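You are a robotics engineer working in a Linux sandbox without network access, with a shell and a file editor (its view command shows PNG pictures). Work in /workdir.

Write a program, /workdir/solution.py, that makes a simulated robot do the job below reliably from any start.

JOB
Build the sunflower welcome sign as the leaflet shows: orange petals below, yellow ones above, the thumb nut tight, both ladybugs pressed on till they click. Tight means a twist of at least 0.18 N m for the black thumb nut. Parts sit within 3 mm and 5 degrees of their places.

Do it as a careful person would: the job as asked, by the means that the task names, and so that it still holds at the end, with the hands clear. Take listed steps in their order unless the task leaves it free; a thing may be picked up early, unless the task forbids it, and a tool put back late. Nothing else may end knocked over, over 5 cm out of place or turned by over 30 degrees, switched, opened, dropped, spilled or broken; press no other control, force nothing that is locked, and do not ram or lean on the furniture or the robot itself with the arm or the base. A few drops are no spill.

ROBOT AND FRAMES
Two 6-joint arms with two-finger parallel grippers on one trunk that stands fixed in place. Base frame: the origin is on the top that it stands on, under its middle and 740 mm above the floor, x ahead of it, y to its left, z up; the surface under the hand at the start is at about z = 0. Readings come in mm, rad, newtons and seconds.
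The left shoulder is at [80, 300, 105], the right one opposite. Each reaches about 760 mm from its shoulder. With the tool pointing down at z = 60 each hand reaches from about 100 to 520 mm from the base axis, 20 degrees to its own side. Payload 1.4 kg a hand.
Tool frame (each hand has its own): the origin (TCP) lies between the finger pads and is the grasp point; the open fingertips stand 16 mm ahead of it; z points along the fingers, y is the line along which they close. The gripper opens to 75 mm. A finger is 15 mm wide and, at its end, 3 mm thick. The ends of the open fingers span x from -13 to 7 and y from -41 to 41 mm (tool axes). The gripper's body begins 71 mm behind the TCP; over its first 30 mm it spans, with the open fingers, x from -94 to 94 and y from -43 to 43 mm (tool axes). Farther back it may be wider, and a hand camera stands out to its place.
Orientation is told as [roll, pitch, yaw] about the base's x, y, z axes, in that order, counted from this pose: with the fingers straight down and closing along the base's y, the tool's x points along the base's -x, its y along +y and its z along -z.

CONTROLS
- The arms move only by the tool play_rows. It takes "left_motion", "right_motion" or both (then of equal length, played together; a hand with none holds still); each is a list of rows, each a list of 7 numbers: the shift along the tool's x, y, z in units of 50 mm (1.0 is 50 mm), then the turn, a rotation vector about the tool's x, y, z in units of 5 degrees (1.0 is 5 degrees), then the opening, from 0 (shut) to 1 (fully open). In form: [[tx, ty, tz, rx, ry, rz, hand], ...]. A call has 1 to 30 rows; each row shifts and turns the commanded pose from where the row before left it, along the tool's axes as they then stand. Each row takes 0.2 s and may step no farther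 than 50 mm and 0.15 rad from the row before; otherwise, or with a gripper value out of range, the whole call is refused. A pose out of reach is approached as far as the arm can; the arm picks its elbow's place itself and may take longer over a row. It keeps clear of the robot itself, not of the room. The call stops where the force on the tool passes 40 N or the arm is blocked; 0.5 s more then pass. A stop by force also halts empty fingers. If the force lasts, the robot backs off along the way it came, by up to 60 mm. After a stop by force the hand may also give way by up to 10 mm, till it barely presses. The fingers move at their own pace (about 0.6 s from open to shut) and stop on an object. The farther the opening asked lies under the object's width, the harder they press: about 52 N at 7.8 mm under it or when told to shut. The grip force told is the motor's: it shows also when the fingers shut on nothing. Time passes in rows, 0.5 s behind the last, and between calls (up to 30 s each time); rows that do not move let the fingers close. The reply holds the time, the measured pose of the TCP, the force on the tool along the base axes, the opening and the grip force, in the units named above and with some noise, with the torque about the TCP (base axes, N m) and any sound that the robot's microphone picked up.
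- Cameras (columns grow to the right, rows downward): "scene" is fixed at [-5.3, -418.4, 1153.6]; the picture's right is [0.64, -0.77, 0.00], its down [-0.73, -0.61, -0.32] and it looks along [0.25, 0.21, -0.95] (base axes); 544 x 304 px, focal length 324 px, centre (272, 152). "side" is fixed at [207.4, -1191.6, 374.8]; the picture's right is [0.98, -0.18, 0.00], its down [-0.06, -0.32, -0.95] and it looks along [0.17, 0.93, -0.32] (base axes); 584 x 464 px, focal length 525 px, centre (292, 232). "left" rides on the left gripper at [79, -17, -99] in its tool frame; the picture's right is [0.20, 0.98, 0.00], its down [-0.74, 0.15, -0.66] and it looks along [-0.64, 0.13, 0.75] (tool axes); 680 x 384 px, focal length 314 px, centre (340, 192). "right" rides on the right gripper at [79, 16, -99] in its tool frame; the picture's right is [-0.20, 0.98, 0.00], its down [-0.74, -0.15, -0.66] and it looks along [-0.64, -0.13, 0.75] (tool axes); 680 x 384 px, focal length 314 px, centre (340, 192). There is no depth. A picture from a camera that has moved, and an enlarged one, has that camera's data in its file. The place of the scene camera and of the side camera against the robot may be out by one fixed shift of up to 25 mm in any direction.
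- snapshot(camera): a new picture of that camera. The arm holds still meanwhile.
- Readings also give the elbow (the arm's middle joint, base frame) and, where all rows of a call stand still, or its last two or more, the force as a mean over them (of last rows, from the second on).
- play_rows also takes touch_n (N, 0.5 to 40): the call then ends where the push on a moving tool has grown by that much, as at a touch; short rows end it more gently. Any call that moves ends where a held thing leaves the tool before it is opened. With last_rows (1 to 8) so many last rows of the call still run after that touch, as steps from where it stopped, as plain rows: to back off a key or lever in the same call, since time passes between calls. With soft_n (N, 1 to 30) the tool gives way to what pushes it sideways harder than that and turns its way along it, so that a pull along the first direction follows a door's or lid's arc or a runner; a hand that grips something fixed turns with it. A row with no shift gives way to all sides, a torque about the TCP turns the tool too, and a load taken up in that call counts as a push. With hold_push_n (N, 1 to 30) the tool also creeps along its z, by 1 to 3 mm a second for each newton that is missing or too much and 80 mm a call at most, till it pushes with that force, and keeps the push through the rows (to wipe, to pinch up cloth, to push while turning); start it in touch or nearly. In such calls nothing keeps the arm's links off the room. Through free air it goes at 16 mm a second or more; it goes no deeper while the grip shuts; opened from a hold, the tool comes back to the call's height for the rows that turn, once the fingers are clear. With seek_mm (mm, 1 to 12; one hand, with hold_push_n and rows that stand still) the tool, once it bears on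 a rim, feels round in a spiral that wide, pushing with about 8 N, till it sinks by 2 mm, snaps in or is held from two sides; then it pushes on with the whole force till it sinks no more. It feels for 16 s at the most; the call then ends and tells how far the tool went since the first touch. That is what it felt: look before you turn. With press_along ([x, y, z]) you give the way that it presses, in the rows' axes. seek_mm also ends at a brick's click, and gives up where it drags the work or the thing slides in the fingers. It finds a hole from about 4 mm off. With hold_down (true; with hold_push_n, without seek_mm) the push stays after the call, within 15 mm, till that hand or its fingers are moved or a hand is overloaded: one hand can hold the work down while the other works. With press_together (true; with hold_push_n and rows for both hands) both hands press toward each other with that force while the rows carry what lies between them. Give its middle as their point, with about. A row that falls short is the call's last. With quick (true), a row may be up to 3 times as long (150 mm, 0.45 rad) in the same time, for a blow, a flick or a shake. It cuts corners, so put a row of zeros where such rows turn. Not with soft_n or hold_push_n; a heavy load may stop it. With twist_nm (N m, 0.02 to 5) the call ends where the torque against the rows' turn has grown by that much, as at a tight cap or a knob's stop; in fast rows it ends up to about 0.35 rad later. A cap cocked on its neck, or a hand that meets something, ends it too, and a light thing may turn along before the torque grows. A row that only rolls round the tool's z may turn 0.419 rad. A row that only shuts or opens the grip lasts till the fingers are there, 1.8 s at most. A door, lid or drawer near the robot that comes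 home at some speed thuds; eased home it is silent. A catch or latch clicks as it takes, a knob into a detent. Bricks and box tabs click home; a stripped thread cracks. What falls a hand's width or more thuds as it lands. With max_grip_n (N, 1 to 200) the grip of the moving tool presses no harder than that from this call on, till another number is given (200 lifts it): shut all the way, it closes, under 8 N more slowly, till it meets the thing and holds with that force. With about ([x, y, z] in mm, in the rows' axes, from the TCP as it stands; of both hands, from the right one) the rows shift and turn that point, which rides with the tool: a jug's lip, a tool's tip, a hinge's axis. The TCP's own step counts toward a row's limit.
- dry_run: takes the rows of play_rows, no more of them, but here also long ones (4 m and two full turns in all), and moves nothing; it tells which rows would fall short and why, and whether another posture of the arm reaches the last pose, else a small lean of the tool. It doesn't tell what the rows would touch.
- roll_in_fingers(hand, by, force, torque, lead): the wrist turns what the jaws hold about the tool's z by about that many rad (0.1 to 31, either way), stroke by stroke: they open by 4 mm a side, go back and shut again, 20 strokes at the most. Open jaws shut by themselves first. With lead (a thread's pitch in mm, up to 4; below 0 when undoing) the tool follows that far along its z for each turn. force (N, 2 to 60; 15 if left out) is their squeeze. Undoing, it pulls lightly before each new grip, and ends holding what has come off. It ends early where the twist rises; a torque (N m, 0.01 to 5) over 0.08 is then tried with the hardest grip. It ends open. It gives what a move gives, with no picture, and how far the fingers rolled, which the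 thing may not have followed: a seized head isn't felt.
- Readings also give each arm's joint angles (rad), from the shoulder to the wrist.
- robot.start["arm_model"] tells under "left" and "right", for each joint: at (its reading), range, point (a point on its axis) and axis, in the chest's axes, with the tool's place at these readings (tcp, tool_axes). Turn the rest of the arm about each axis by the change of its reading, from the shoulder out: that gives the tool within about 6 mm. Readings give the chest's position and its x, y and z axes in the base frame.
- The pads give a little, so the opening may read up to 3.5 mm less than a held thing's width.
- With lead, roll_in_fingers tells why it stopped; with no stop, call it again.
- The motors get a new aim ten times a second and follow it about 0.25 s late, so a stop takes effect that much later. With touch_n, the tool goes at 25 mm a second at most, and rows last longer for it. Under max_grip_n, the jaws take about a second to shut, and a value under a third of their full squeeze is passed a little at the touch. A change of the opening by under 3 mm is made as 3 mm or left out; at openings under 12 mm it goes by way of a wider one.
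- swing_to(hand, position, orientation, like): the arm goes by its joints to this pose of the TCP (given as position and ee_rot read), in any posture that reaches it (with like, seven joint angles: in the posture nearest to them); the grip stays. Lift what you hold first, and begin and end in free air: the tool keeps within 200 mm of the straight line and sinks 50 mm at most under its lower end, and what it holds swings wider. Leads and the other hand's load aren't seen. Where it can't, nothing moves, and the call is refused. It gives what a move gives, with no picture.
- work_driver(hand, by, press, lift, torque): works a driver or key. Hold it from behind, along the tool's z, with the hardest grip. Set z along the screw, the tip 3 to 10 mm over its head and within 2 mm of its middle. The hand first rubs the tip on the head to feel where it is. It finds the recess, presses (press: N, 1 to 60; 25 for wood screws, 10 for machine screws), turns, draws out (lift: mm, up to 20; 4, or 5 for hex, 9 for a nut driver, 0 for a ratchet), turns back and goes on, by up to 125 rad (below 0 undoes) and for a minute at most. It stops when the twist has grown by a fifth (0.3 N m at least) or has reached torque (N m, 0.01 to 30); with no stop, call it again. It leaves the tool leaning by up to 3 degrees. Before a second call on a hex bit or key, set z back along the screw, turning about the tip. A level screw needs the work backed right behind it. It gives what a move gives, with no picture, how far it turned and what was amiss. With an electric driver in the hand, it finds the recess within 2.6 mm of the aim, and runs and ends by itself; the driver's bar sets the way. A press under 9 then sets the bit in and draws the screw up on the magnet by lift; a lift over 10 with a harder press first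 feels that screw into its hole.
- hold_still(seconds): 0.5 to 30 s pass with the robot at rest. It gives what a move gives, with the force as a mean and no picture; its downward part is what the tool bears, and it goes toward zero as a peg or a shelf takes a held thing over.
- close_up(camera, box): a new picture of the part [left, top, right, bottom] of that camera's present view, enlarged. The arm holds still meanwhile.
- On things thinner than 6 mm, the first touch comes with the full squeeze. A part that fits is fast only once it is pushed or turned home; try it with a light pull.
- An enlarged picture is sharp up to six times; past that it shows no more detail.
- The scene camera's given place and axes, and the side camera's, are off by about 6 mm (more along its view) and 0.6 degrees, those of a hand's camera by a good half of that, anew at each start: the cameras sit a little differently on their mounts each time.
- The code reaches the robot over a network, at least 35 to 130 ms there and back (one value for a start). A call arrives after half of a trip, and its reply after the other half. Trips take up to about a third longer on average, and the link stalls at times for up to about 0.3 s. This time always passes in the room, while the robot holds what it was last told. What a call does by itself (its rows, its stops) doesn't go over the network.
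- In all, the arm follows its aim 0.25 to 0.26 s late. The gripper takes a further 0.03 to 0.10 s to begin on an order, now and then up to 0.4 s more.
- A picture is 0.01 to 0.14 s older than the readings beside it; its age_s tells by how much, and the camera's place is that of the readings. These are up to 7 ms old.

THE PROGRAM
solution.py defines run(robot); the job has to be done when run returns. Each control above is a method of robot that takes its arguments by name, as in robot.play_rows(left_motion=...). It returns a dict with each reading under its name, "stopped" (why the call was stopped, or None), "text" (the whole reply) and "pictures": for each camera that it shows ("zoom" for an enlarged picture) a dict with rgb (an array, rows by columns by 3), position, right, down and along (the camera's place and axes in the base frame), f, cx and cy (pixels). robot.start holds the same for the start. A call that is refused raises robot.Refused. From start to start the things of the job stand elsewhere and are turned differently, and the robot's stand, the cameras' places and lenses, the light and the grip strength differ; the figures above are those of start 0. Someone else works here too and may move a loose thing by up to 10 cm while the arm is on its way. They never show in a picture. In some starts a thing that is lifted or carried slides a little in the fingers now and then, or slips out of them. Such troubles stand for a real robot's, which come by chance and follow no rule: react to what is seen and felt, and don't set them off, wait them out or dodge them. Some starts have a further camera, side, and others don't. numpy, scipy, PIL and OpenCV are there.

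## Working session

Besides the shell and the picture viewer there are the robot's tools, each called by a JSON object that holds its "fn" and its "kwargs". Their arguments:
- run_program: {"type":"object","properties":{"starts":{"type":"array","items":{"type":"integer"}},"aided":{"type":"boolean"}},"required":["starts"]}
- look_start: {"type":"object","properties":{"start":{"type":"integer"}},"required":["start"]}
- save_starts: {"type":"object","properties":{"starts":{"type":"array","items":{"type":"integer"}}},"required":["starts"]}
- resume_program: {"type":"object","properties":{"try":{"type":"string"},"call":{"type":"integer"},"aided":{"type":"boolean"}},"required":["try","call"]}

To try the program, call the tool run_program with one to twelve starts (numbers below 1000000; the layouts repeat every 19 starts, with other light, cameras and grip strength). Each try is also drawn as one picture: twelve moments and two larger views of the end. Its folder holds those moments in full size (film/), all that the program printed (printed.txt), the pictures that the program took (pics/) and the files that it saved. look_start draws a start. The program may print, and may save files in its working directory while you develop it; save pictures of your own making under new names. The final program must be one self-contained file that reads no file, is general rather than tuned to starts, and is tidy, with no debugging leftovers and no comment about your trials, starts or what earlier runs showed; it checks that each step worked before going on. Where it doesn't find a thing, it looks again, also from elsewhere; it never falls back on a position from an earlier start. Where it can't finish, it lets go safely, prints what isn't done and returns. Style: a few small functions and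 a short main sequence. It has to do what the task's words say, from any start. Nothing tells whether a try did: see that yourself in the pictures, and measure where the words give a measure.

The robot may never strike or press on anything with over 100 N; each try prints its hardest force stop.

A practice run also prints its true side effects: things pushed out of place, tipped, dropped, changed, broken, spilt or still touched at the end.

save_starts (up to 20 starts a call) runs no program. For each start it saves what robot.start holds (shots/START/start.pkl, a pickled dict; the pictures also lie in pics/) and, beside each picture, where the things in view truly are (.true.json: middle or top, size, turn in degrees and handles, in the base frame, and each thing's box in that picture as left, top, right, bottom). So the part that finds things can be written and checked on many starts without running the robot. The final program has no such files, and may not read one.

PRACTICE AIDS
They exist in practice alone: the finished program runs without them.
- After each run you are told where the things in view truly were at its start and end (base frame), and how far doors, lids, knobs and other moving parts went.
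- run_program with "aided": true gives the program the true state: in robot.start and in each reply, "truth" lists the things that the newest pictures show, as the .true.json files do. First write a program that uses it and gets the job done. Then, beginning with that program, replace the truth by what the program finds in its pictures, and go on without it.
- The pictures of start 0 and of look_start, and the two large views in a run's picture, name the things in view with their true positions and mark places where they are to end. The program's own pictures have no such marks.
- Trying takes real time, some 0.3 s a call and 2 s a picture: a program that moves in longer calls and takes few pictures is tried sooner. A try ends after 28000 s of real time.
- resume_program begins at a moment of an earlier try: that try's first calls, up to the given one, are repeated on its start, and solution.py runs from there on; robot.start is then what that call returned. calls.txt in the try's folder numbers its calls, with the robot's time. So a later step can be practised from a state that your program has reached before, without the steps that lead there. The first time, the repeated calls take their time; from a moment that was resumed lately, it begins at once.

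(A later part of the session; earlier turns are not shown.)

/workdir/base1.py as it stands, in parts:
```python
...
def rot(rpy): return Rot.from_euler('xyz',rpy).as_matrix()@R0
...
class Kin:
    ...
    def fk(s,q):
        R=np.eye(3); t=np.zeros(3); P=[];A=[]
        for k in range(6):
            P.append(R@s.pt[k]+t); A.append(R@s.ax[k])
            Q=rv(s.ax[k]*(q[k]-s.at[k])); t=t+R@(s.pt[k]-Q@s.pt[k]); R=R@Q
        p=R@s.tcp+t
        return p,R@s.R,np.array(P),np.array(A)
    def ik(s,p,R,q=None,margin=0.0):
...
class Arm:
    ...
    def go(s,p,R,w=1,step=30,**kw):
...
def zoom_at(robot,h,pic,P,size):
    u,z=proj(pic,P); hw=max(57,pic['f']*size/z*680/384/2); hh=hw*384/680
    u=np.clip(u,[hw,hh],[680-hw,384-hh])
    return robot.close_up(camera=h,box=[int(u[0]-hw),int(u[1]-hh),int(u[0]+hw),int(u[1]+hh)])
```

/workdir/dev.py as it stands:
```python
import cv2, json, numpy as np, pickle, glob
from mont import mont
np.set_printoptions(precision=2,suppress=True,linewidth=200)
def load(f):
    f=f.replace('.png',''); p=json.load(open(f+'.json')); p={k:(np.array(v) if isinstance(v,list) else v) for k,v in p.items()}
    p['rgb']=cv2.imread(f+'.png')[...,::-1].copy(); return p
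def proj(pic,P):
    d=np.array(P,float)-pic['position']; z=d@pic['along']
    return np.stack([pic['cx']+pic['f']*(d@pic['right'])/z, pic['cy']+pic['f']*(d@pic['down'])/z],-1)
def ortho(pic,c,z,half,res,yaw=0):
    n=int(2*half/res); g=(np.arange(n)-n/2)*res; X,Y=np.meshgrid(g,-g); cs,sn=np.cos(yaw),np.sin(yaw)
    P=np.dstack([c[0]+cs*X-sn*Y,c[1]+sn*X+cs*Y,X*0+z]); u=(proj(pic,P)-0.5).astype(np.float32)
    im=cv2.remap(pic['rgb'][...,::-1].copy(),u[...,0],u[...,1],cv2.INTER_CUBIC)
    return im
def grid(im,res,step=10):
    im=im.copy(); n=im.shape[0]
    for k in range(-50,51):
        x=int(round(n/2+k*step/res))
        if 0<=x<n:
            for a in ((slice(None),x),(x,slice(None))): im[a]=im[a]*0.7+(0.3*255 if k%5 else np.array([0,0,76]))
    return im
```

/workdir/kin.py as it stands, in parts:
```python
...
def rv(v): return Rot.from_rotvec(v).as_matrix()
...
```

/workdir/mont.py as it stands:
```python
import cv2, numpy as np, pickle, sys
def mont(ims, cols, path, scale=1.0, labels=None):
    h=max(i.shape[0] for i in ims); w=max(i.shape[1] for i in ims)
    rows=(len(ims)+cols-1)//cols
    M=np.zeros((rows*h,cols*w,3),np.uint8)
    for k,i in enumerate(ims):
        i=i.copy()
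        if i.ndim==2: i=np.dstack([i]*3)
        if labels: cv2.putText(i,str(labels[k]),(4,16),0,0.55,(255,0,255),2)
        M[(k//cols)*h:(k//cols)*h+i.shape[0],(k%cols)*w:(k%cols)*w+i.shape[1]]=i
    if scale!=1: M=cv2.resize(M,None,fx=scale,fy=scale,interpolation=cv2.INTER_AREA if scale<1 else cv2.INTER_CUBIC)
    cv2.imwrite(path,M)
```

View /workdir/tmp/a.png

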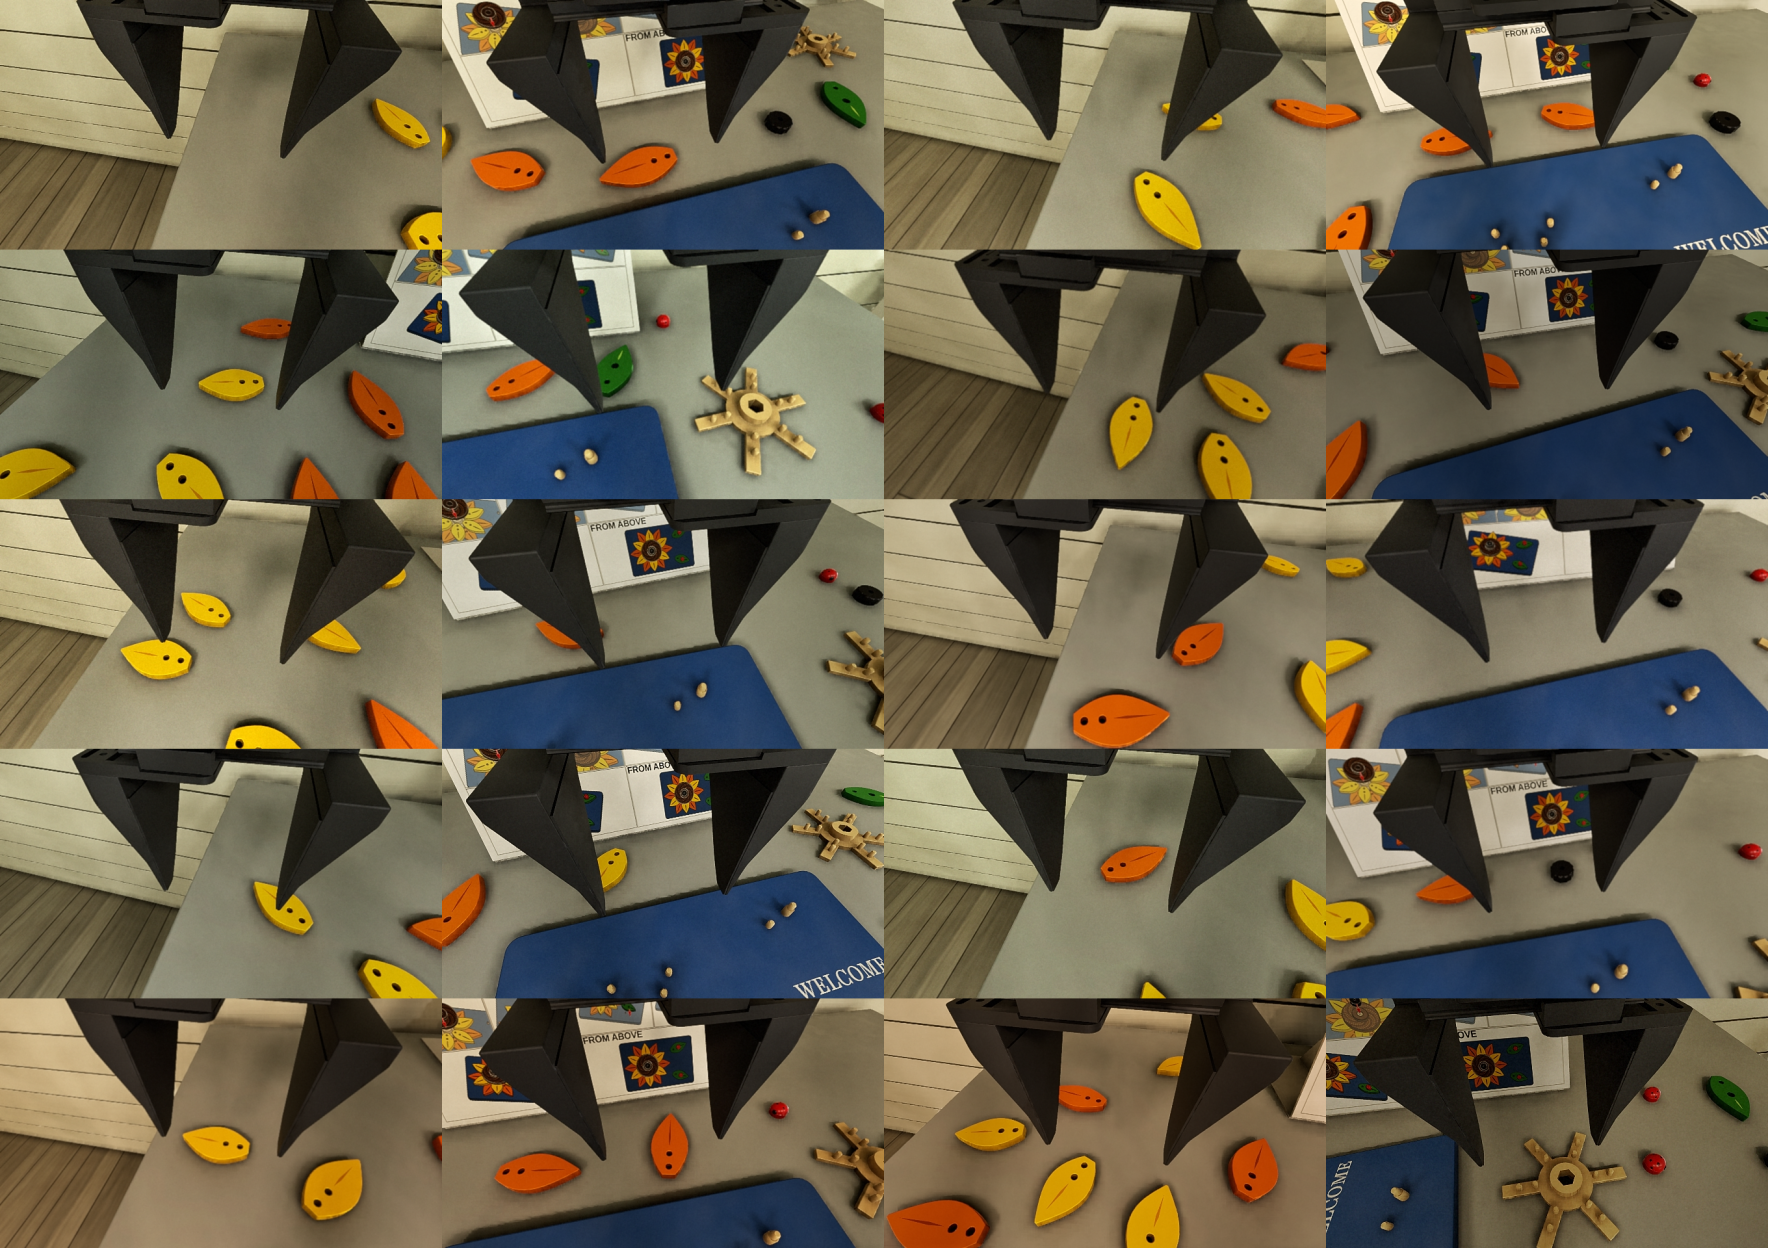

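```bash
cd /workdir; python3 - <<'E'
import json,collections
C=collections.Counter()
for i in range(19):
    for t in json.load(open(f'/workdir/shots/{i}/pics/000_scene.true.json'))['things']: C[(t['name'],tuple(t['size']),tuple(t['foot_top_z']))]+=1
for k,v in sorted(C.items()): print(k,v)
E
cat > bundle.py <<'E'
"""Development tool: multi-view fit of parametric convex-solid models to picture edges."""
from dev import *
from kin import *
from scipy.optimize import least_squares
from scipy.spatial import ConvexHull
from scipy.ndimage import map_coordinates, gaussian_filter1d
def ring(r,z,n=16,c=(0,0),ph=0):
    a=ph+np.arange(n)*2*np.pi/n; return np.c_[c[0]+r*np.cos(a),c[1]+r*np.sin(a),np.full(n,z)]
def lathe(prof,n=16,c=(0,0),ph=0): return np.vstack([ring(r,z,n,c,ph) for r,z in prof])
def camT(pic): 
    T=np.eye(4); u,_,v=np.linalg.svd(np.c_[pic['right'],pic['down'],pic['along']]); T[:3,:3]=u@v; T[:3,3]=pic['position']; return T
def se3(v):
    T=np.eye(4); T[:3,:3]=rv(v[3:]); T[:3,3]=v[:3]; return T
def ap(T,P): return P@T[:3,:3].T+T[:3,3]
def pr(pic,P,k=(0,0,0,0)):
    x=P[...,:2]/P[...,2:]; x=x*(1+k[0]+k[1]*(x**2).sum(-1,keepdims=True))
    return x*pic['f']+[pic['cx']+k[2],pic['cy']+k[3]]
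def hidden(P,eye,planes,m=0.25):
    out=np.zeros(len(P),bool); d=eye-P
    for pl in planes:
        a=P@pl[:,:3].T+pl[:,3]+m; b=d@pl[:,:3].T; t=-a/np.where(b==0,1e-9,b)
        out|=np.maximum(np.where(b<0,t,-9e9).max(1),0)<np.minimum(np.where(b>=0,t,9e9).min(1),1)
    return out
def samples(pic,T,solids,rims=(),step=3):
    """T: model->camera. returns idx a, idx b, frac, solid no."""
    out=[];off=0;eye=np.linalg.inv(T)[:3,3]
    V=np.vstack(list(solids)+list(rims)); C=ap(T,V)
    planes=[np.unique(ConvexHull(s).equations.round(5),axis=0) for s in solids]
    for k,s in enumerate(list(solids)+list(rims)):
        if k<len(solids):
            h=ConvexHull(s); vis=h.equations[:,:3]@eye+h.equations[:,3]>0; E=[]
            for f in np.nonzero(vis)[0]:
                for j in range(3):
                    if not vis[h.neighbors[f,j]]:
                        a,b=h.simplices[f][[(j+1)%3,(j+2)%3]]
                        if np.cross(s[a]-eye,s[b]-eye)@(s.mean(0)-eye)<0: a,b=b,a
                        E.append((a,b))
        else: E=[(i,(i+1)%len(s)) for i in range(len(s))]
        for a,b in E:
            L=np.linalg.norm(s[a]-s[b]); z=max(60,(C[off+a,2]+C[off+b,2])/2); n=int(L*pic['f']/z/step+np.random.rand())
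            n=min(n,60)
            for t in (np.arange(n)+0.5)/max(n,1): out.append((off+a,off+b,t,k))
        off+=len(s)
    o=np.array(out); a,b,t,k=o[:,0].astype(int),o[:,1].astype(int),o[:,2:3],o[:,3].astype(int)
    P=V[a]*(1-t)+V[b]*t; Pc=ap(T,P); u=pr(pic,Pc); H,W=pic['rgb'].shape[:2]
    ok=(Pc[:,2]>30)&(u[:,0]>4)&(u[:,0]<W-4)&(u[:,1]>4)&(u[:,1]<H-4)&~hidden(P,eye,planes)
    d=pr(pic,ap(T,P+0.01*(V[b]-V[a])))-u; d/=np.linalg.norm(d,axis=1)[:,None]+1e-12; n=np.c_[d[:,1],-d[:,0]]
    return a[ok],b[ok],t[ok],k[ok],u[ok],n[ok]
def search(pic,u,n,R,test):
    s=np.arange(-R-3,R+3.01,0.25); X=(u[:,None]+n[:,None]*s[None,:,None]-0.5).astype(np.float32)
    pf=cv2.remap(pic['rgb'].astype(np.float32),X[...,0],X[...,1],cv2.INTER_LINEAR,borderMode=cv2.BORDER_REPLICATE)
    g=np.linalg.norm(gaussian_filter1d(pf,3,axis=1,order=1),axis=2)*4
    inn=np.roll(pf,8,1); out=np.roll(pf,-8,1)
    sc=g*test(inn,out)*(np.abs(s)<=R); i=sc.argmax(1); r=np.arange(len(u)); i=np.clip(i,1,len(s)-2)
    a,b,c=g[r,i-1],g[r,i],g[r,i+1]; pk=(b>=a)&(b>=c)&(sc[r,i]>6)
    return s[i]+0.25*np.clip(0.5*(a-c)/(a-2*b+c-1e-9),-1,1),pk
def bundle(pics,Ts,model,x0,test,ranges=(10,6,3,2,2),free=None,intr=False,prior=None):
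    names=list(x0); x=dict(x0); K=np.zeros(4)
    for it,R in enumerate(ranges):
        obs=[]; so,ri=model(x)
        for pic,T in zip(pics,Ts):
            a,b,t,k,u,n=samples(pic,T,so,ri); d,ok=search(pic,u,n,R*max(1,pic['f']/314)**0.5,lambda i,o:test(i,o,k))
            obs.append((a[ok],b[ok],t[ok],(u+n*d[:,None])[ok],n[ok],k[ok]))
        fr=[] if it==0 else (free or names); nk=4 if intr and it>1 else 0
        def verts(xx): s_,r_=model(xx); return np.vstack(list(s_)+list(r_))
        def res(V,T,pic,o,K): a,b,t,m,n,_=o; return ((pr(pic,ap(T,V[a]*(1-t)+V[b]*t),K)-m)*n).sum(1)
        for inner in range(6):
            V=verts(x); dV=[verts({**x,f:x[f]+1e-3}) for f in fr]; G=len(fr)+nk; N=G+6*len(pics); A=np.zeros((N,N)); g=np.zeros(N); allr=[]
            for j,(pic,T,o) in enumerate(zip(pics,Ts,obs)):
                r=res(V,T,pic,o,K); allr.append(r)
                J=[(res(v,T,pic,o,K)-r)/1e-3 for v in dV]+[(res(V,T,pic,o,K+1e-4*e)-r)/1e-4 for e in np.eye(4)[:nk]]+[(res(V,T@se3(1e-4*e),pic,o,K)-r)/1e-4 for e in np.eye(6)]
                J=np.array(J).T; w=1/(1+(r/max(0.4,R/5))**2)**2; I=np.r_[np.arange(G),G+6*j+np.arange(6)]
                A[np.ix_(I,I)]+=J.T@(J*w[:,None]); g[I]+=J.T@(w*r)
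            damp=np.r_[np.ones(G)*0.3,np.tile([0.02]*3+[100]*3,len(pics))]
            d=-np.linalg.solve(A+np.diag(damp),g)
            for i,f in enumerate(fr): x[f]+=d[i]
            K[:nk]+=d[len(fr):G]
            for j in range(len(pics)): Ts[j]=Ts[j]@se3(d[G+6*j:G+6*j+6])
        print(R,'n',sum(map(len,allr)),'med',np.median(np.abs(np.concatenate(allr))).round(3),(K*1000).round(1) if intr else '')
    print({k:round(float(v),2) for k,v in x.items()}); print([round(float(np.median(np.abs(r))),2) if len(r) else None for r in allr])
    return x,Ts,obs
def show(pic,T,solids,rims=(),obs=None,sc=2):
    im=cv2.resize(pic['rgb'][...,::-1],None,fx=sc,fy=sc,interpolation=cv2.INTER_CUBIC)
    for p in samples(pic,T,solids,rims,step=2)[4]: cv2.circle(im,(int(p[0]*sc),int(p[1]*sc)),0,(255,255,0),-1)
    if obs is not None:
        for p in obs[3]: cv2.circle(im,(int(p[0]*sc),int(p[1]*sc)),0,(255,0,255),-1)
    return im[::-1,::-1]
E
cat > fitboard.py <<'E'
from bundle import *
def model(x):
    def rr(d,z):
        r=x['cr']-d; return np.array([[sx*(180-x['cr'])+r*np.cos(a),sy*(117.5-x['cr'])+r*np.sin(a),z] for sx,sy,a0 in((1,1,0),(-1,1,1),(-1,-1,2),(1,-1,3)) for a in (a0+np.linspace(0,1,7))*np.pi/2])
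    h=x['h']; S=[np.vstack([rr(0,0),rr(0,h-x['ch']),rr(x['ch'],h)])]; c=np.array([x['cx'],0])
    peg=lambda p: lathe([(x['pr'],h),(x['pr'],h+x['p1']),(x['pt'],h+x['p2'])],16,p)
    for k in range(6):
        for r in (x['r1'],x['r2']): S.append(peg(c+r*np.array([np.cos(k*np.pi/3),np.sin(k*np.pi/3)])))
    for s in(1,-1):
        S.append(lathe([(x['lr'],h),(x['lr'],h+x['l1']),(x['lt'],h+x['l2'])],16,(x['ax'],s*x['ay']))); b=(x['bx'],s*x['by'])
        S.append(lathe([(x['br'],h),(x['br'],h+x['b1']),(x['bt'],h+x['b2'])],16,b))
        S.append(lathe([(x['sr'],h+x['b2']),(x['sr'],h+x['s1']),(x['st'],h+x['s2'])],16,b))
    S.append(lathe([(x['hr'],h),(x['hr'],h+x['h1']),(x['ht'],h+x['h2'])],6,c))
    return S,[]
x0=dict(cr=15,h=15,ch=1,cx=-56,pr=3.3,p1=7,pt=2.2,p2=10,r1=35,r2=53,lr=3.3,l1=7,lt=2.2,l2=10,ax=87,ay=64,bx=114,by=73,br=5,b1=10,bt=4,b2=11,sr=3.3,s1=17,st=2.2,s2=20,hr=10.4,h1=50,ht=9.5,h2=52)
blue=lambda c:(c[...,2]>c[...,0]*1.25+4)
warm=lambda c:(c[...,0]>c[...,2]*1.05)&(c[...,0]>60)
def test(i,o,k): return np.where((k==0)[:,None],blue(i)&warm(o),warm(i)&blue(o))
if __name__=='__main__':
    L=[e for e in pickle.load(open('runs/006_start0/log.pkl','rb')) if 'pic' in e]
    pics=[e['pic'] for e in L]+[load('runs/005_start0/pics/'+n) for n in('021_right','022_zoom','028_right','029_zoom','035_right','042_right','066_right')]
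    B=se3(np.array([312,-262,0,0,0,0.035]))
    Ts=[np.linalg.inv(camT(p))@B for p in pics]
    x,Ts,obs=bundle(pics,Ts,model,x0,test,ranges=(25,),free=[])
    x,Ts,obs=bundle(pics,Ts,model,x0,test,ranges=(15,10,6,3,2,2,2),intr=True)
    pickle.dump((x,Ts),open('tmp/board.pkl','wb'))
    mont([show(pics[i],Ts[i],*model(x),sc=1) for i in range(12)],3,'tmp/a.png',0.9)
    mont([show(pics[i],Ts[i],*model(x),obs=obs[i]) for i in (33,34)],1,'tmp/b.png')
E
time python3 fitboard.py
```

```text
('blue sign board', (360.0, 235.0, 78.0), (0.0, 78.0)) 19
('brown seed disc', (112.0, 112.0, 22.0), (0.0, 22.0)) 19
('green wooden leaf', (88.0, 47.0, 11.0), (0.0, 11.0)) 19
('orange petal', (92.0, 45.0, 11.0), (0.0, 11.0)) 114
('star plate', (128.0, 140.0, 17.0), (0.0, 17.0)) 19
('yellow petal', (82.0, 45.0, 11.0), (0.0, 11.0)) 114
25 n 13612 med 0.884 
{'cr': 15.0, 'h': 15.0, 'ch': 1.0, 'cx': -56.0, 'pr': 3.3, 'p1': 7.0, 'pt': 2.2, 'p2': 10.0, 'r1': 35.0, 'r2': 53.0, 'lr': 3.3, 'l1': 7.0, 'lt': 2.2, 'l2': 10.0, 'ax': 87.0, 'ay': 64.0, 'bx': 114.0, 'by': 73.0, 'br': 5.0, 'b1': 10.0, 'bt': 4.0, 'b2': 11.0, 'sr': 3.3, 's1': 17.0, 'st': 2.2, 's2': 20.0, 'hr': 10.4, 'h1': 50.0, 'ht': 9.5, 'h2': 52.0}
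[1.12, 0.75, 0.62, 1.18, 1.09, 0.79, 0.73, 1.1, 0.82, 0.97, 0.88, 0.55, 0.67, 0.56, 1.44, 1.38, 0.58, 1.09, 0.63, 0.73, 1.23, 0.83, 1.0, 0.7, 0.7, 1.18, 1.23, 0.7, 0.85, 1.27, 0.89, 1.35, 0.73, 0.74, 0.99, 0.44, 0.41]
15 n 14711 med 0.734 [0. 0. 0. 0.]
10 n 14745 med 0.199 [0. 0. 0. 0.]
6 n 14407 med 0.166 [   0.9    0.6   59.9 -159.4]
3 n 14429 med 0.143 [   0.9    0.1   14.4 -109.6]
2 n 14001 med 0.133 [  0.8  -0.2  47.9 -60. ]
2 n 13853 med 0.132 [  0.8  -0.1  45.  -42.3]
2 n 13983 med 0.13 [  1.4  -0.3  32.4 116. ]
{'cr': 13.94, 'h': 15.68, 'ch': 1.25, 'cx': -56.15, 'pr': 3.07, 'p1': 8.19, 'pt': 2.38, 'p2': 9.53, 'r1': 34.07, 'r2': 51.11, 'lr': 3.04, 'l1': 8.21, 'lt': 2.14, 'l2': 10.04, 'ax': 83.21, 'ay': 61.07, 'bx': 109.86, 'by': 69.73, 'br': 4.52, 'b1': 11.17, 'bt': 4.65, 'b2': 11.02, 'sr': 3.12, 's1': 18.01, 'st': 2.1, 's2': 19.62, 'hr': 10.24, 'h1': 44.2, 'ht': 2.33, 'h2': 61.55}
[0.14, 0.15, 0.14, 0.12, 0.13, 0.15, 0.13, 0.12, 0.1, 0.14, 0.13, 0.15, 0.13, 0.13, 0.1, 0.11, 0.16, 0.13, 0.14, 0.15, 0.12, 0.16, 0.14, 0.12, 0.14, 0.11, 0.11, 0.13, 0.14, 0.13, 0.13, 0.14, 0.13, 0.14, 0.13, 0.12, 0.1]
real	0m28.049s
user	0m35.377s
sys	0m0.422s
```

View /workdir/tmp/b.png

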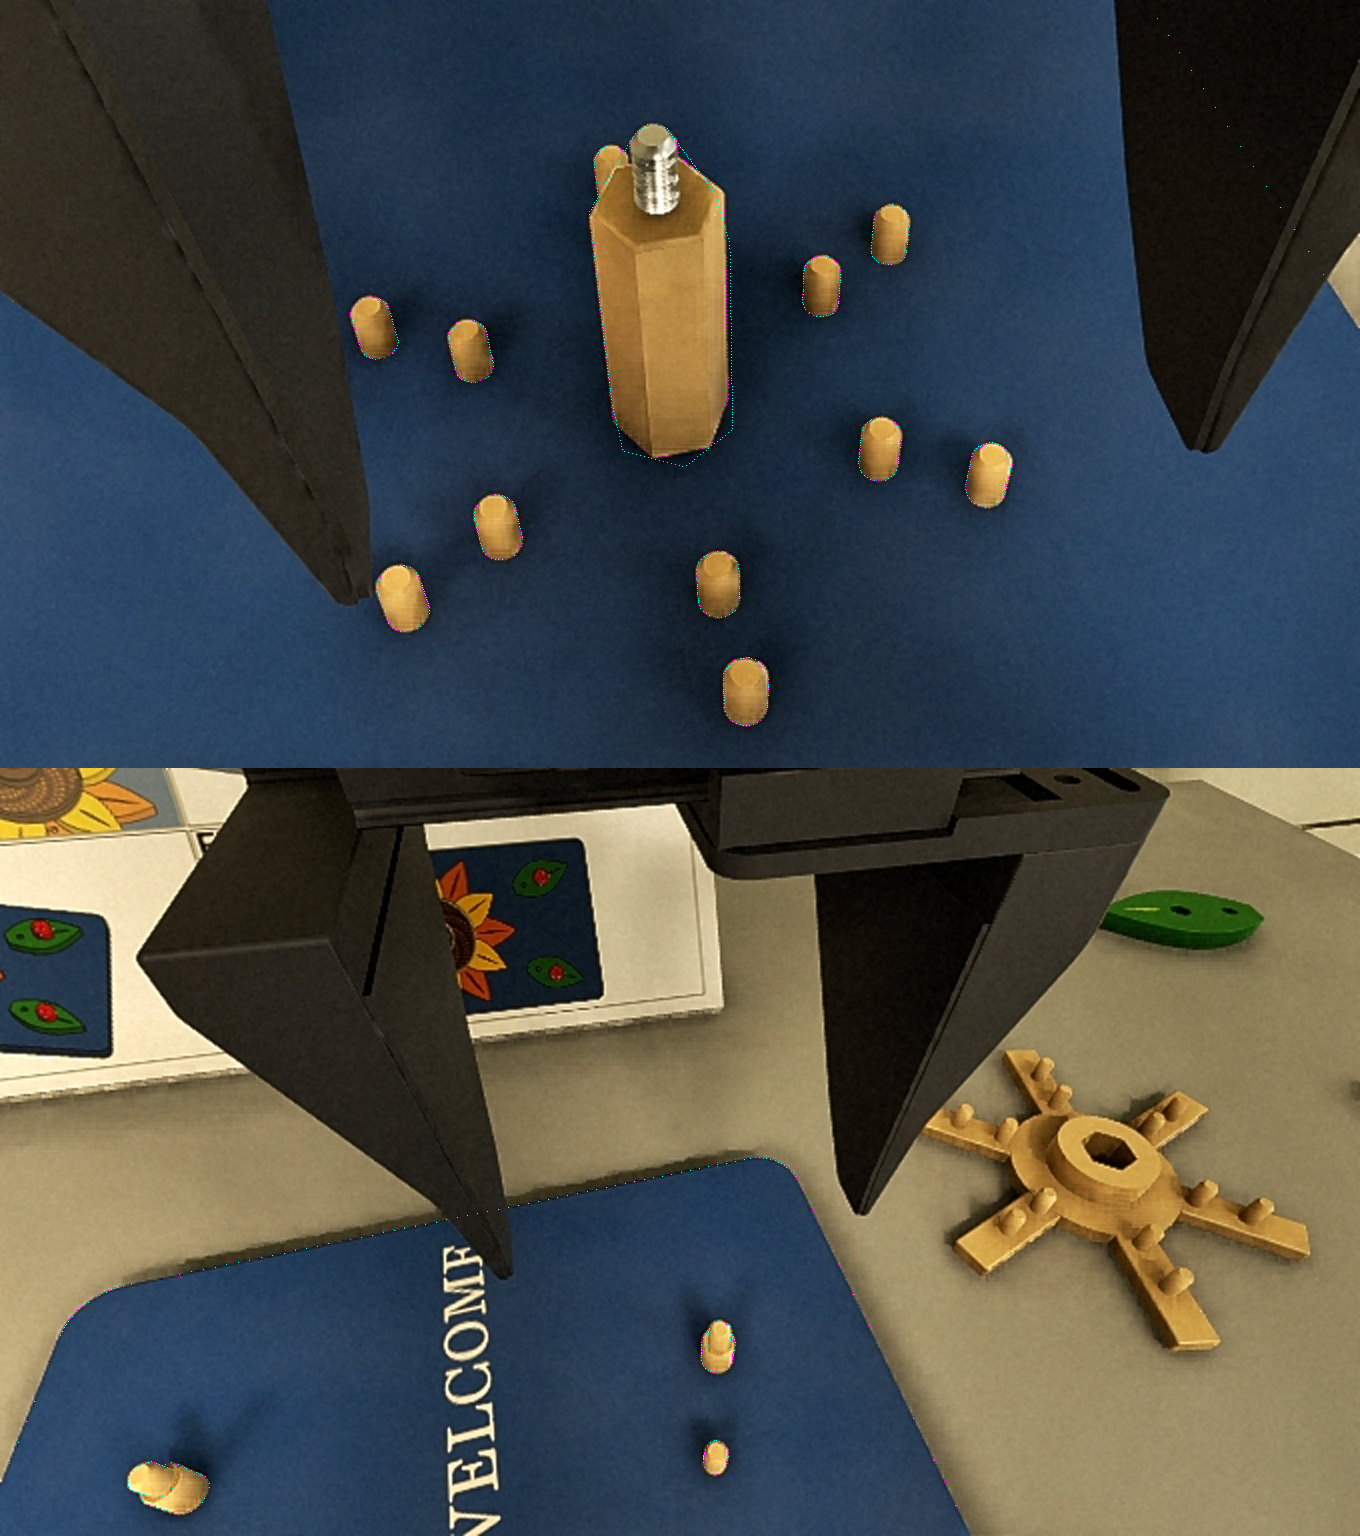

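```bash
cd /workdir; cat > an2.py <<'E'
from bundle import *
S=pickle.load(open('shots/0/start.pkl','rb'))
k=Kin(S['arm_model']['right'],np.array(S['chest position']))
L=[e for e in pickle.load(open('runs/006_start0/log.pkl','rb')) if 'pic' in e]
x,Ts=pickle.load(open('tmp/board.pkl','rb'))
def log6(T): return np.r_[T[:3,3],Rot.from_matrix(T[:3,:3]).as_rotvec()]
def TT(p,R): T=np.eye(4);T[:3,:3]=R;T[:3,3]=p;return T
D=[]
for e,T in zip(L,Ts):
    tool=TT(e['r']['right_position'],rot(e['r']['right_ee_rot'])); q=np.array(e['r']['right_joint angles'])[k.i]
    cam=camT(e['pic']); B=log6(cam@T)
    X=np.linalg.inv(tool)@cam
    if len(D)<12: print(q, B[:3], np.degrees(B[3:]), X[:3,3])
    q=k.ik(tool[:3,3],tool[:3,:3],q)[0]; qc=k.ik(e['cp'],e['cR'],q)[0]
    D.append((q,X,T,qc))
X0=D[0][1]
def grav(q):
    p,R,P,A=k.fk(q); cm=[(P[1]+P[2])/2,(P[2]+P[3])/2,P[4],p-R[:,2]*130-R[:,0]*40]; m=[1.2,0.9,0.4,0.9]; first=[1,2,3,5]
    return np.array([sum(np.cross(c-P[j],[0,0,-9.81e-3*mm])@A[j] for c,mm,f in zip(cm,m,first) if f>=j) for j in range(6)])
G=[grav(d[0]) for d in D]; print(np.mean(G,0),np.std(G,0))
def res(v,mode):
    out=[]
    for (q,X,T,qc),g in zip(D,G):
        dq=v[9:15].copy()
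        if 'g' in mode: dq+=v[15:21]*g
        if 'b' in mode: dq+=v[21:27]*np.sign(qc-q)
        if 's' in mode: dq+=v[27:33]*(q-k.at)
        p,R,_,_=k.fk(q+dq); B=TT(p,R)@X0@se3(v[:6])@T
        E=np.linalg.inv(se3(np.array([v[6],v[7],0,0,0,v[8]])))@B@se3(np.array([-56,0,15,0,0,0]))
        out.append((log6(E)-[-56,0,15,0,0,0])*[1,1,1,150,150,150])
    return np.r_[np.ravel(out),v[9:]*3]
for mode in ('','g','b','gb','gs','gbs'):
    v=np.zeros(33); v[6:9]=312,-262,0.035
    o=least_squares(res,v,args=(mode,),x_scale='jac'); v=o.x; r=o.fun[:6*len(D)].reshape(-1,6)
    print(mode,'rms',r.std(0),'cam',v[:3],np.degrees(v[3:6]),'board',v[6:8],np.degrees(v[8]).round(2)); print(1000*v[9:].reshape(-1,6))
E
python3 an2.py
```

```text
[-0.1  -0.24  1.96  1.44  1.49 -0.56] [ 311.29 -266.94   -0.16] [-1.03 -0.46  2.52] [ 79.18  16.95 -98.84]
[ 0.42 -0.2   2.04  1.13  1.44 -0.37] [ 314.93 -260.18    1.04] [-0.05 -1.12  2.58] [ 79.06  16.71 -98.84]
[ 0.58 -0.41  2.15  1.19  1.54 -0.2 ] [ 315.1  -259.82    3.08] [-0.08 -1.17  2.48] [ 79.12  17.15 -98.73]
[-0.01 -0.27  2.1   1.22  1.46  1.26] [ 313.37 -262.44    0.83] [-0.42 -1.02  2.27] [ 79.4   16.08 -98.87]
[ 0.3  -0.07  1.94  1.24  1.5  -0.31] [ 314.17 -262.66    0.6 ] [-0.55 -1.06  2.8 ] [ 78.93  17.13 -98.82]
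[ 0.34 -0.21  2.01  1.26  1.64  0.97] [ 313.63 -260.07    1.53] [-0.22 -1.07  2.61] [ 79.68  16.4  -99.08]
[ 0.13 -0.38  2.15  1.22  1.52 -0.18] [ 314.29 -264.45    1.52] [-0.57 -0.99  2.33] [ 79.44  17.08 -98.9 ]
[ 0.1  -0.19  2.06  1.18  1.48 -1.01] [ 315.51 -265.02    0.37] [-0.82 -1.17  2.38] [ 78.82  17.35 -98.82]
[ 0.05 -0.15  1.96  1.17  1.67  0.19] [ 313.36 -266.4    -0.2 ] [-0.95 -0.93  2.14] [ 79.74  16.56 -99.02]
[ 0.39 -0.34  1.99  1.32  1.64  0.13] [ 314.77 -260.33    2.03] [-0.14 -1.05  2.69] [ 79.29  17.   -98.97]
[ 0.18  0.05  1.77  1.31  1.6  -0.25] [ 313.72 -264.62   -0.93] [-0.5  -0.98  2.46] [ 79.32  16.86 -98.57]
[ 0.32 -0.02  1.85  1.33  1.6  -1.35] [ 316.04 -263.02    1.28] [-0.69 -1.33  2.81] [ 78.32  17.18 -99.09]
[ 0.    3.12  4.51  0.19  0.   -0.  ] [0.   0.89 0.1  0.1  0.03 0.  ]
 rms [0.49 0.67 0.38 0.38 0.35 0.53] cam [ 1.47  5.62 -4.52] [-0.13 -0.22  0.27] board [ 305.32 -261.53] 2.2
[[ -0.   -11.65  39.89 -10.54 -11.54   0.03]
 [  0.     0.     0.     0.     0.     0.  ]
 [  0.     0.     0.     0.     0.     0.  ]
 [  0.     0.     0.     0.     0.     0.  ]]
g rms [0.43 0.63 0.24 0.37 0.26 0.52] cam [ 1.24  3.05 -1.7 ] [-0.09 -0.18  0.25] board [ 304.83 -261.72] 2.25
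[[ -0.   -18.43  43.82   1.43 -11.3   -0.11]
 [  0.     1.3   -3.84  18.85  42.98 117.28]
 [  0.     0.     0.     0.     0.     0.  ]
 [  0.     0.     0.     0.     0.     0.  ]]
b rms [0.46 0.5  0.34 0.35 0.32 0.34] cam [ 1.45  4.5  -3.26] [-0.16 -0.22  0.31] board [ 305.59 -261.4 ] 2.2
[[  0.01 -10.24  32.25  -3.67 -11.03   0.03]
 [ -0.    -0.    -0.    -0.     0.     0.  ]
 [ -2.27   0.17   0.08  -0.67  -1.44  -1.42]
 [  0.     0.     0.     0.     0.     0.  ]]
gb rms [0.31 0.39 0.2  0.38 0.2  0.33] cam [ 1.22  2.12 -0.54] [-0.17 -0.15  0.26] board [ 305.12 -261.5 ] 2.29
[[ -0.   -17.47  30.48   7.22 -10.8   -0.1 ]
 [ -0.     1.51  -2.35  21.02  11.57  77.18]
 [ -2.22  -0.34   0.05  -0.69  -1.94  -1.59]
 [  0.     0.     0.     0.     0.     0.  ]]
gs rms [0.39 0.63 0.23 0.37 0.25 0.41] cam [ 1.2   3.34 -1.89] [-0.12 -0.16  0.24] board [ 306.2  -261.99] 2.12
[[  0.   -27.94  39.51  -0.55 -11.03   0.03]
 [  0.     3.01  -3.59  16.44  21.31  -6.1 ]
 [  0.    -0.    -0.     0.     0.     0.  ]
 [ -8.97 -14.36   1.02  -0.43  -7.82  -0.88]]
gbs rms [0.3  0.38 0.19 0.37 0.21 0.29] cam [ 1.19  3.06 -1.49] [-0.16 -0.13  0.25] board [ 305.82 -261.75] 2.21
[[  0.   -27.57  34.91   1.79 -10.82   0.02]
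 [  0.     3.03  -2.58  21.02  13.32  -0.82]
 [ -1.83  -0.35   0.02  -0.76  -2.    -1.45]
 [ -5.84 -11.89   0.04   3.97   3.02   0.01]]
```

```bash
cd /workdir; python3 -c "
from dev import *
d='runs/005_start0/pics/'
def bp(p,u,z):
    u=(680-u[0],384-u[1]); r=p['along']+p['right']*(u[0]-p['cx'])/p['f']+p['down']*(u[1]-p['cy'])/p['f']; return p['position']+r*(z-p['position'][2])/r[2]
p=load(d+'060_right'); print(bp(p,(370,192),7),bp(p,(128,198),7))
"
cat base1.py > solution.py; cat >> solution.py <<'E'
def run(robot):
    A={h:Arm(robot,h) for h in('left','right')}; K={h:Kin(robot.start['arm_model'][h],np.array(robot.start['chest position'])) for h in A}
    out={}
    def views(name,h,c,size,z,yaws,pitches=(0,0.25,-0.25)):
        a=A[h]; first=True; out[name]=[]; base=np.arctan2(c[1]-(300 if h=='left' else -300),c[0]-60)
        for i,y in enumerate(yaws):
            for pt in pitches[i%3:]+pitches[:i%3]+(-0.1,):
                R=Rot.from_euler('z',base+y).as_matrix()@rot([0,pt,0]); p=np.array([c[0],c[1],z])-R[:,0]*(pt*120+(size-60)*0.15)
                if K[h].ik(p,R,margin=0.03)[1]<0.5: break
            else: continue
            if first: a.go([a.p[0],a.p[1],120],a.R); a.go([p[0],p[1],115],R); first=False
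            a.go(p,R); a.go(a.p,a.R)
            pic={k:v for k,v in robot.start['pictures'][h].items()}
            r=a.last; Rr=rot(r[h+'_ee_rot']); R1=rot(robot.start[h+'_ee_rot']); Q=Rr@R1.T
            pic['position']=r[h+'_position']+Q@(pic['position']-robot.start[h+'_position'])
            for k in('right','down','along'): pic[k]=Q@pic[k]
            z_=zoom_at(robot,h,pic,c,size)['pictures']['zoom']; z_['r']={x:y for x,y in r.items() if x!='pictures'}; out[name].append(z_)
    Y=np.linspace(-1.8,1.8,7)
    views('star','right',(469,-490,8),150,70,Y)
    views('disc','right',(290,-636,11),125,70,Y)
    views('nut','right',(203,-538,7),45,45,Y[::2])
    views('bug','right',(308,-456,7),45,45,Y[::2])
    views('leaf','right',(37,-456,6),100,50,Y)
    a=A['right']; a.go([150,-456,120],a.R); a.go([250,-262,130],rot([0,0,0])); 
    views('post','right',(256,-264,65),60,110,Y[::2])
    views('orange','left',(323,195,6),105,50,Y)
    views('yellow','left',(329,340,6),100,50,Y)
    for h,p in(('left',[330,250,120]),('right',[330,-700,80])):
        a=A[h]; a.go([a.p[0],a.p[1],130],a.R); a.go(p,rot([0,0,0 if h=='left' else -0.9])); out[h]=[]
        for w in (1,0.6,0.3,0):
            a.go(a.p,a.R,w=w); r=a.go(a.p,a.R,w=w); pic=robot.snapshot(camera=h)['pictures'][h]; pic['r']={x:y for x,y in r.items() if x!='pictures'}; out[h].append(pic)
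        if h=='right':
            for w in (1,):
                a.go([330,-640,110],rot([0,0,0]),w=w); a.go(a.p,a.R); out['s1']=robot.close_up(camera='side',box=[180,60,440,340])['pictures']['zoom']; out['s1']['r']={x:y for x,y in a.last.items() if x!='pictures'}
                a.go([330,-640,110],rot([0,0,-1.75]),w=w); a.go(a.p,a.R); out['s2']=robot.close_up(camera='side',box=[180,60,440,340])['pictures']['zoom']; out['s2']['r']={x:y for x,y in a.last.items() if x!='pictures'}
    pickle.dump(out,open('views.pkl','wb'))
E
```

```text
[ 196.55 -526.6     7.  ] [ 302.46 -438.5     7.  ]
```

{"fn": "run_program", "kwargs": {"starts": [0]}}

```text
start 0: the program crashed; ended at 26 s after 28 calls; force stops 0; side effects: none; picture: runs/007_start0/film.png
truly, at the start (base frame, mm): blue sign board middle [312.0, -262.0, 39.0], turned 2.0 degrees; orange petal middle [258.0, 19.0, 6.0], turned 0.0 degrees; orange petal middle [258.0, 82.0, 6.0], turned 1.0 degrees; orange petal middle [323.0, 195.0, 6.0], turned 144.0 degrees; orange petal middle [188.0, -70.0, 6.0], turned -1.0 degrees; orange petal middle [516.0, 3.0, 6.0], turned -141.0 degrees; orange petal middle [445.0, 115.0, 6.0], turned 34.0 degrees; star plate middle [469.0, -490.0, 8.0], turned -100.0 degrees; yellow petal middle [329.0, 340.0, 6.0], turned 11.0 degrees; yellow petal middle [194.0, 260.0, 6.0], turned 157.0 degrees; yellow petal middle [382.0, 10.0, 6.0], turned 23.0 degrees; yellow petal middle [479.0, 233.0, 6.0], turned -154.0 degrees; yellow petal middle [493.0, 315.0, 6.0], turned 6.0 degrees; yellow petal middle [651.0, 183.0, 6.0], turned -28.0 degrees; brown seed disc middle [290.0, -636.0, 11.0], turned -89.0 degrees; green wooden leaf middle [37.0, -456.0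, 6.0], turned -6.0 degrees
truly, at the end (base frame, mm): blue sign board middle [312.0, -262.0, 39.0], turned 2.0 degrees; orange petal middle [258.0, 19.0, 6.0], turned 0.0 degrees; orange petal middle [258.0, 82.0, 6.0], turned 1.0 degrees; orange petal middle [323.0, 195.0, 6.0], turned 144.0 degrees; orange petal middle [188.0, -70.0, 6.0], turned -1.0 degrees; orange petal middle [516.0, 3.0, 6.0], turned -141.0 degrees; orange petal middle [445.0, 115.0, 6.0], turned 34.0 degrees; star plate middle [426.0, -457.0, 8.0], turned -103.0 degrees; yellow petal middle [329.0, 340.0, 6.0], turned 11.0 degrees; yellow petal middle [194.0, 260.0, 6.0], turned 157.0 degrees; yellow petal middle [382.0, 10.0, 6.0], turned 23.0 degrees; yellow petal middle [479.0, 233.0, 6.0], turned -154.0 degrees; yellow petal middle [493.0, 315.0, 6.0], turned 6.0 degrees; yellow petal middle [651.0, 183.0, 6.0], turned -28.0 degrees; brown seed disc middle [290.0, -636.0, 11.0], turned -89.0 degrees; green wooden leaf middle [37.0, -456.0, 6.0], turned -6.0 degrees
Traceback (most recent call last):
  File "solution.py", line 69, in run
    views('disc','right',(290,-636,11),125,70,Y)
    ~~~~~^^^^^^^^^^^^^^^^^^^^^^^^^^^^^^^^^^^^^^^
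  File "solution.py", line 66, in views
    z_=zoom_at(robot,h,pic,c,size)['pictures']['zoom']; z_['r']={x:y for x,y in r.items() if x!='pictures'}; out[name].append(z_)
       ~~~~~~~^^^^^^^^^^^^^^^^^^^^
  File "solution.py", line 49, in zoom_at
    return robot.close_up(camera=h,box=[int(u[0]-hw),int(u[1]-hh),int(u[0]+hw),int(u[1]+hh)])
           ~~~~~~~~~~~~~~^^^^^^^^^^^^^^^^^^^^^^^^^^^^^^^^^^^^^^^^^^^^^^^^^^^^^^^^^^^^^^^^^^^^
Refused: -363 is not a number from 0 to 680
```

```bash
cd /workdir; python3 -c "
from dev import *
F=sorted(glob.glob('runs/007_start0/pics/*zoom.png'))
mont([cv2.imread(f)[::-1,::-1] for f in F],3,'tmp/a.png',0.7,labels=[f[-12:] for f in F])
"
```

```text
(no output)
```

View /workdir/tmp/a.png

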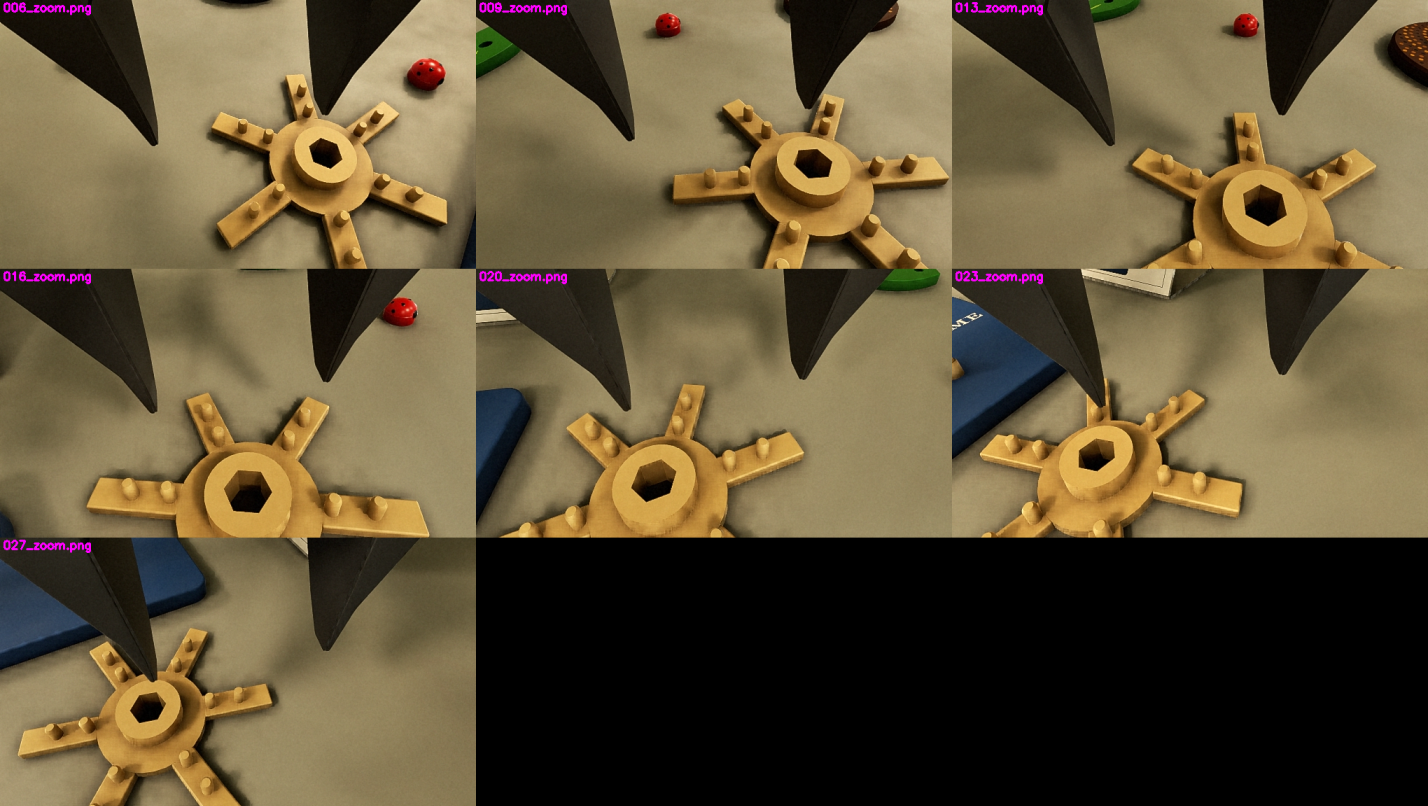

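```bash
cd /workdir; sed -i "s/hw=max(57,pic\['f'\]\*size\/z\*680\/384\/2)/hw=np.clip(pic['f']*size\/z*680\/384\/2,57,339)/" base1.py solution.py; sed -i "s/(469,-490,8),150,70/(428,-458,8),150,80/; s/(203,-538,7)/(197,-527,7)/; s/(308,-456,7)/(302,-438,7)/" solution.py; sed -i "s/^    Y=np.linspace(-1.8,1.8,7)/    Y=np.linspace(-1.8,1.8,7); A['right'].go([469,-490,115],rot([0,0,-1])); A['right'].go([469,-490,70],rot([0,0,-1]))/" solution.py; grep -n "hw=\|views(" solution.py
```

```text
47:    u,z=proj(pic,P); hw=np.clip(pic['f']*size/z*680/384/2,57,339); hh=hw*384/680
53:    def views(name,h,c,size,z,yaws,pitches=(0,0.25,-0.25)):
68:    views('star','right',(428,-458,8),150,80,Y)
69:    views('disc','right',(290,-636,11),125,70,Y)
70:    views('nut','right',(197,-527,7),45,45,Y[::2])
71:    views('bug','right',(302,-438,7),45,45,Y[::2])
72:    views('leaf','right',(37,-456,6),100,50,Y)
74:    views('post','right',(256,-264,65),60,110,Y[::2])
75:    views('orange','left',(323,195,6),105,50,Y)
76:    views('yellow','left',(329,340,6),100,50,Y)
```

{"fn": "run_program", "kwargs": {"starts": [0]}}

```text
start 0: the program ran to its end; ended at 178 s after 195 calls; force stops 0; side effects: none; picture: runs/008_start0/film.png
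truly, at the start (base frame, mm): blue sign board middle [312.0, -262.0, 39.0], turned 2.0 degrees; orange petal middle [258.0, 19.0, 6.0], turned 0.0 degrees; orange petal middle [258.0, 82.0, 6.0], turned 1.0 degrees; orange petal middle [323.0, 195.0, 6.0], turned 144.0 degrees; orange petal middle [188.0, -70.0, 6.0], turned -1.0 degrees; orange petal middle [516.0, 3.0, 6.0], turned -141.0 degrees; orange petal middle [445.0, 115.0, 6.0], turned 34.0 degrees; star plate middle [469.0, -490.0, 8.0], turned -100.0 degrees; yellow petal middle [329.0, 340.0, 6.0], turned 11.0 degrees; yellow petal middle [194.0, 260.0, 6.0], turned 157.0 degrees; yellow petal middle [382.0, 10.0, 6.0], turned 23.0 degrees; yellow petal middle [479.0, 233.0, 6.0], turned -154.0 degrees; yellow petal middle [493.0, 315.0, 6.0], turned 6.0 degrees; yellow petal middle [651.0, 183.0, 6.0], turned -28.0 degrees; brown seed disc middle [290.0, -636.0, 11.0], turned -89.0 degrees; green wooden leaf middle [37.0, -456.0, 6.0], turned -6.0 degrees
truly, at the end (base frame, mm): blue sign board middle [407.0, -278.0, 39.0], turned 1.0 degrees; orange petal middle [258.0, 19.0, 6.0], turned 0.0 degrees; orange petal middle [258.0, 82.0, 6.0], turned 1.0 degrees; orange petal middle [323.0, 195.0, 6.0], turned 144.0 degrees; orange petal middle [188.0, -70.0, 6.0], turned -1.0 degrees; orange petal middle [516.0, 3.0, 6.0], turned -141.0 degrees; orange petal middle [445.0, 115.0, 6.0], turned 34.0 degrees; star plate middle [469.0, -490.0, 8.0], turned -100.0 degrees; yellow petal middle [397.0, 344.0, 6.0], turned 21.0 degrees; yellow petal middle [194.0, 260.0, 6.0], turned 157.0 degrees; yellow petal middle [382.0, 10.0, 6.0], turned 23.0 degrees; yellow petal middle [479.0, 233.0, 6.0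], turned -154.0 degrees; yellow petal middle [493.0, 315.0, 6.0], turned 6.0 degrees; yellow petal middle [651.0, 183.0, 6.0], turned -28.0 degrees; brown seed disc middle [290.0, -636.0, 11.0], turned -89.0 degrees; green wooden leaf middle [37.0, -456.0, 6.0], turned -6.0 degrees
```

```bash
cd /workdir; python3 -c "
from dev import *
V=pickle.load(open('runs/008_start0/views.pkl','rb'))
f=lambda p:p['rgb'][::-1,::-1,::-1]
print({k:len(v) for k,v in V.items()})
mont([f(p) for n in ('disc','nut','bug','leaf','post','orange','yellow') for p in V[n][::2][:4]]+[f(p) for p in V['star'][::2]],5,'tmp/a.png',0.5)
mont([f(p) for n in ('left','right') for p in V[n]]+[V[n]['rgb'][...,::-1] for n in('s1','s2')],4,'tmp/b.png',0.65)
"
```

```text
{'star': 7, 'disc': 7, 'nut': 4, 'bug': 4, 'leaf': 7, 'post': 4, 'orange': 7, 'yellow': 7, 'left': 4, 'right': 4, 's1': 10, 's2': 10}
```

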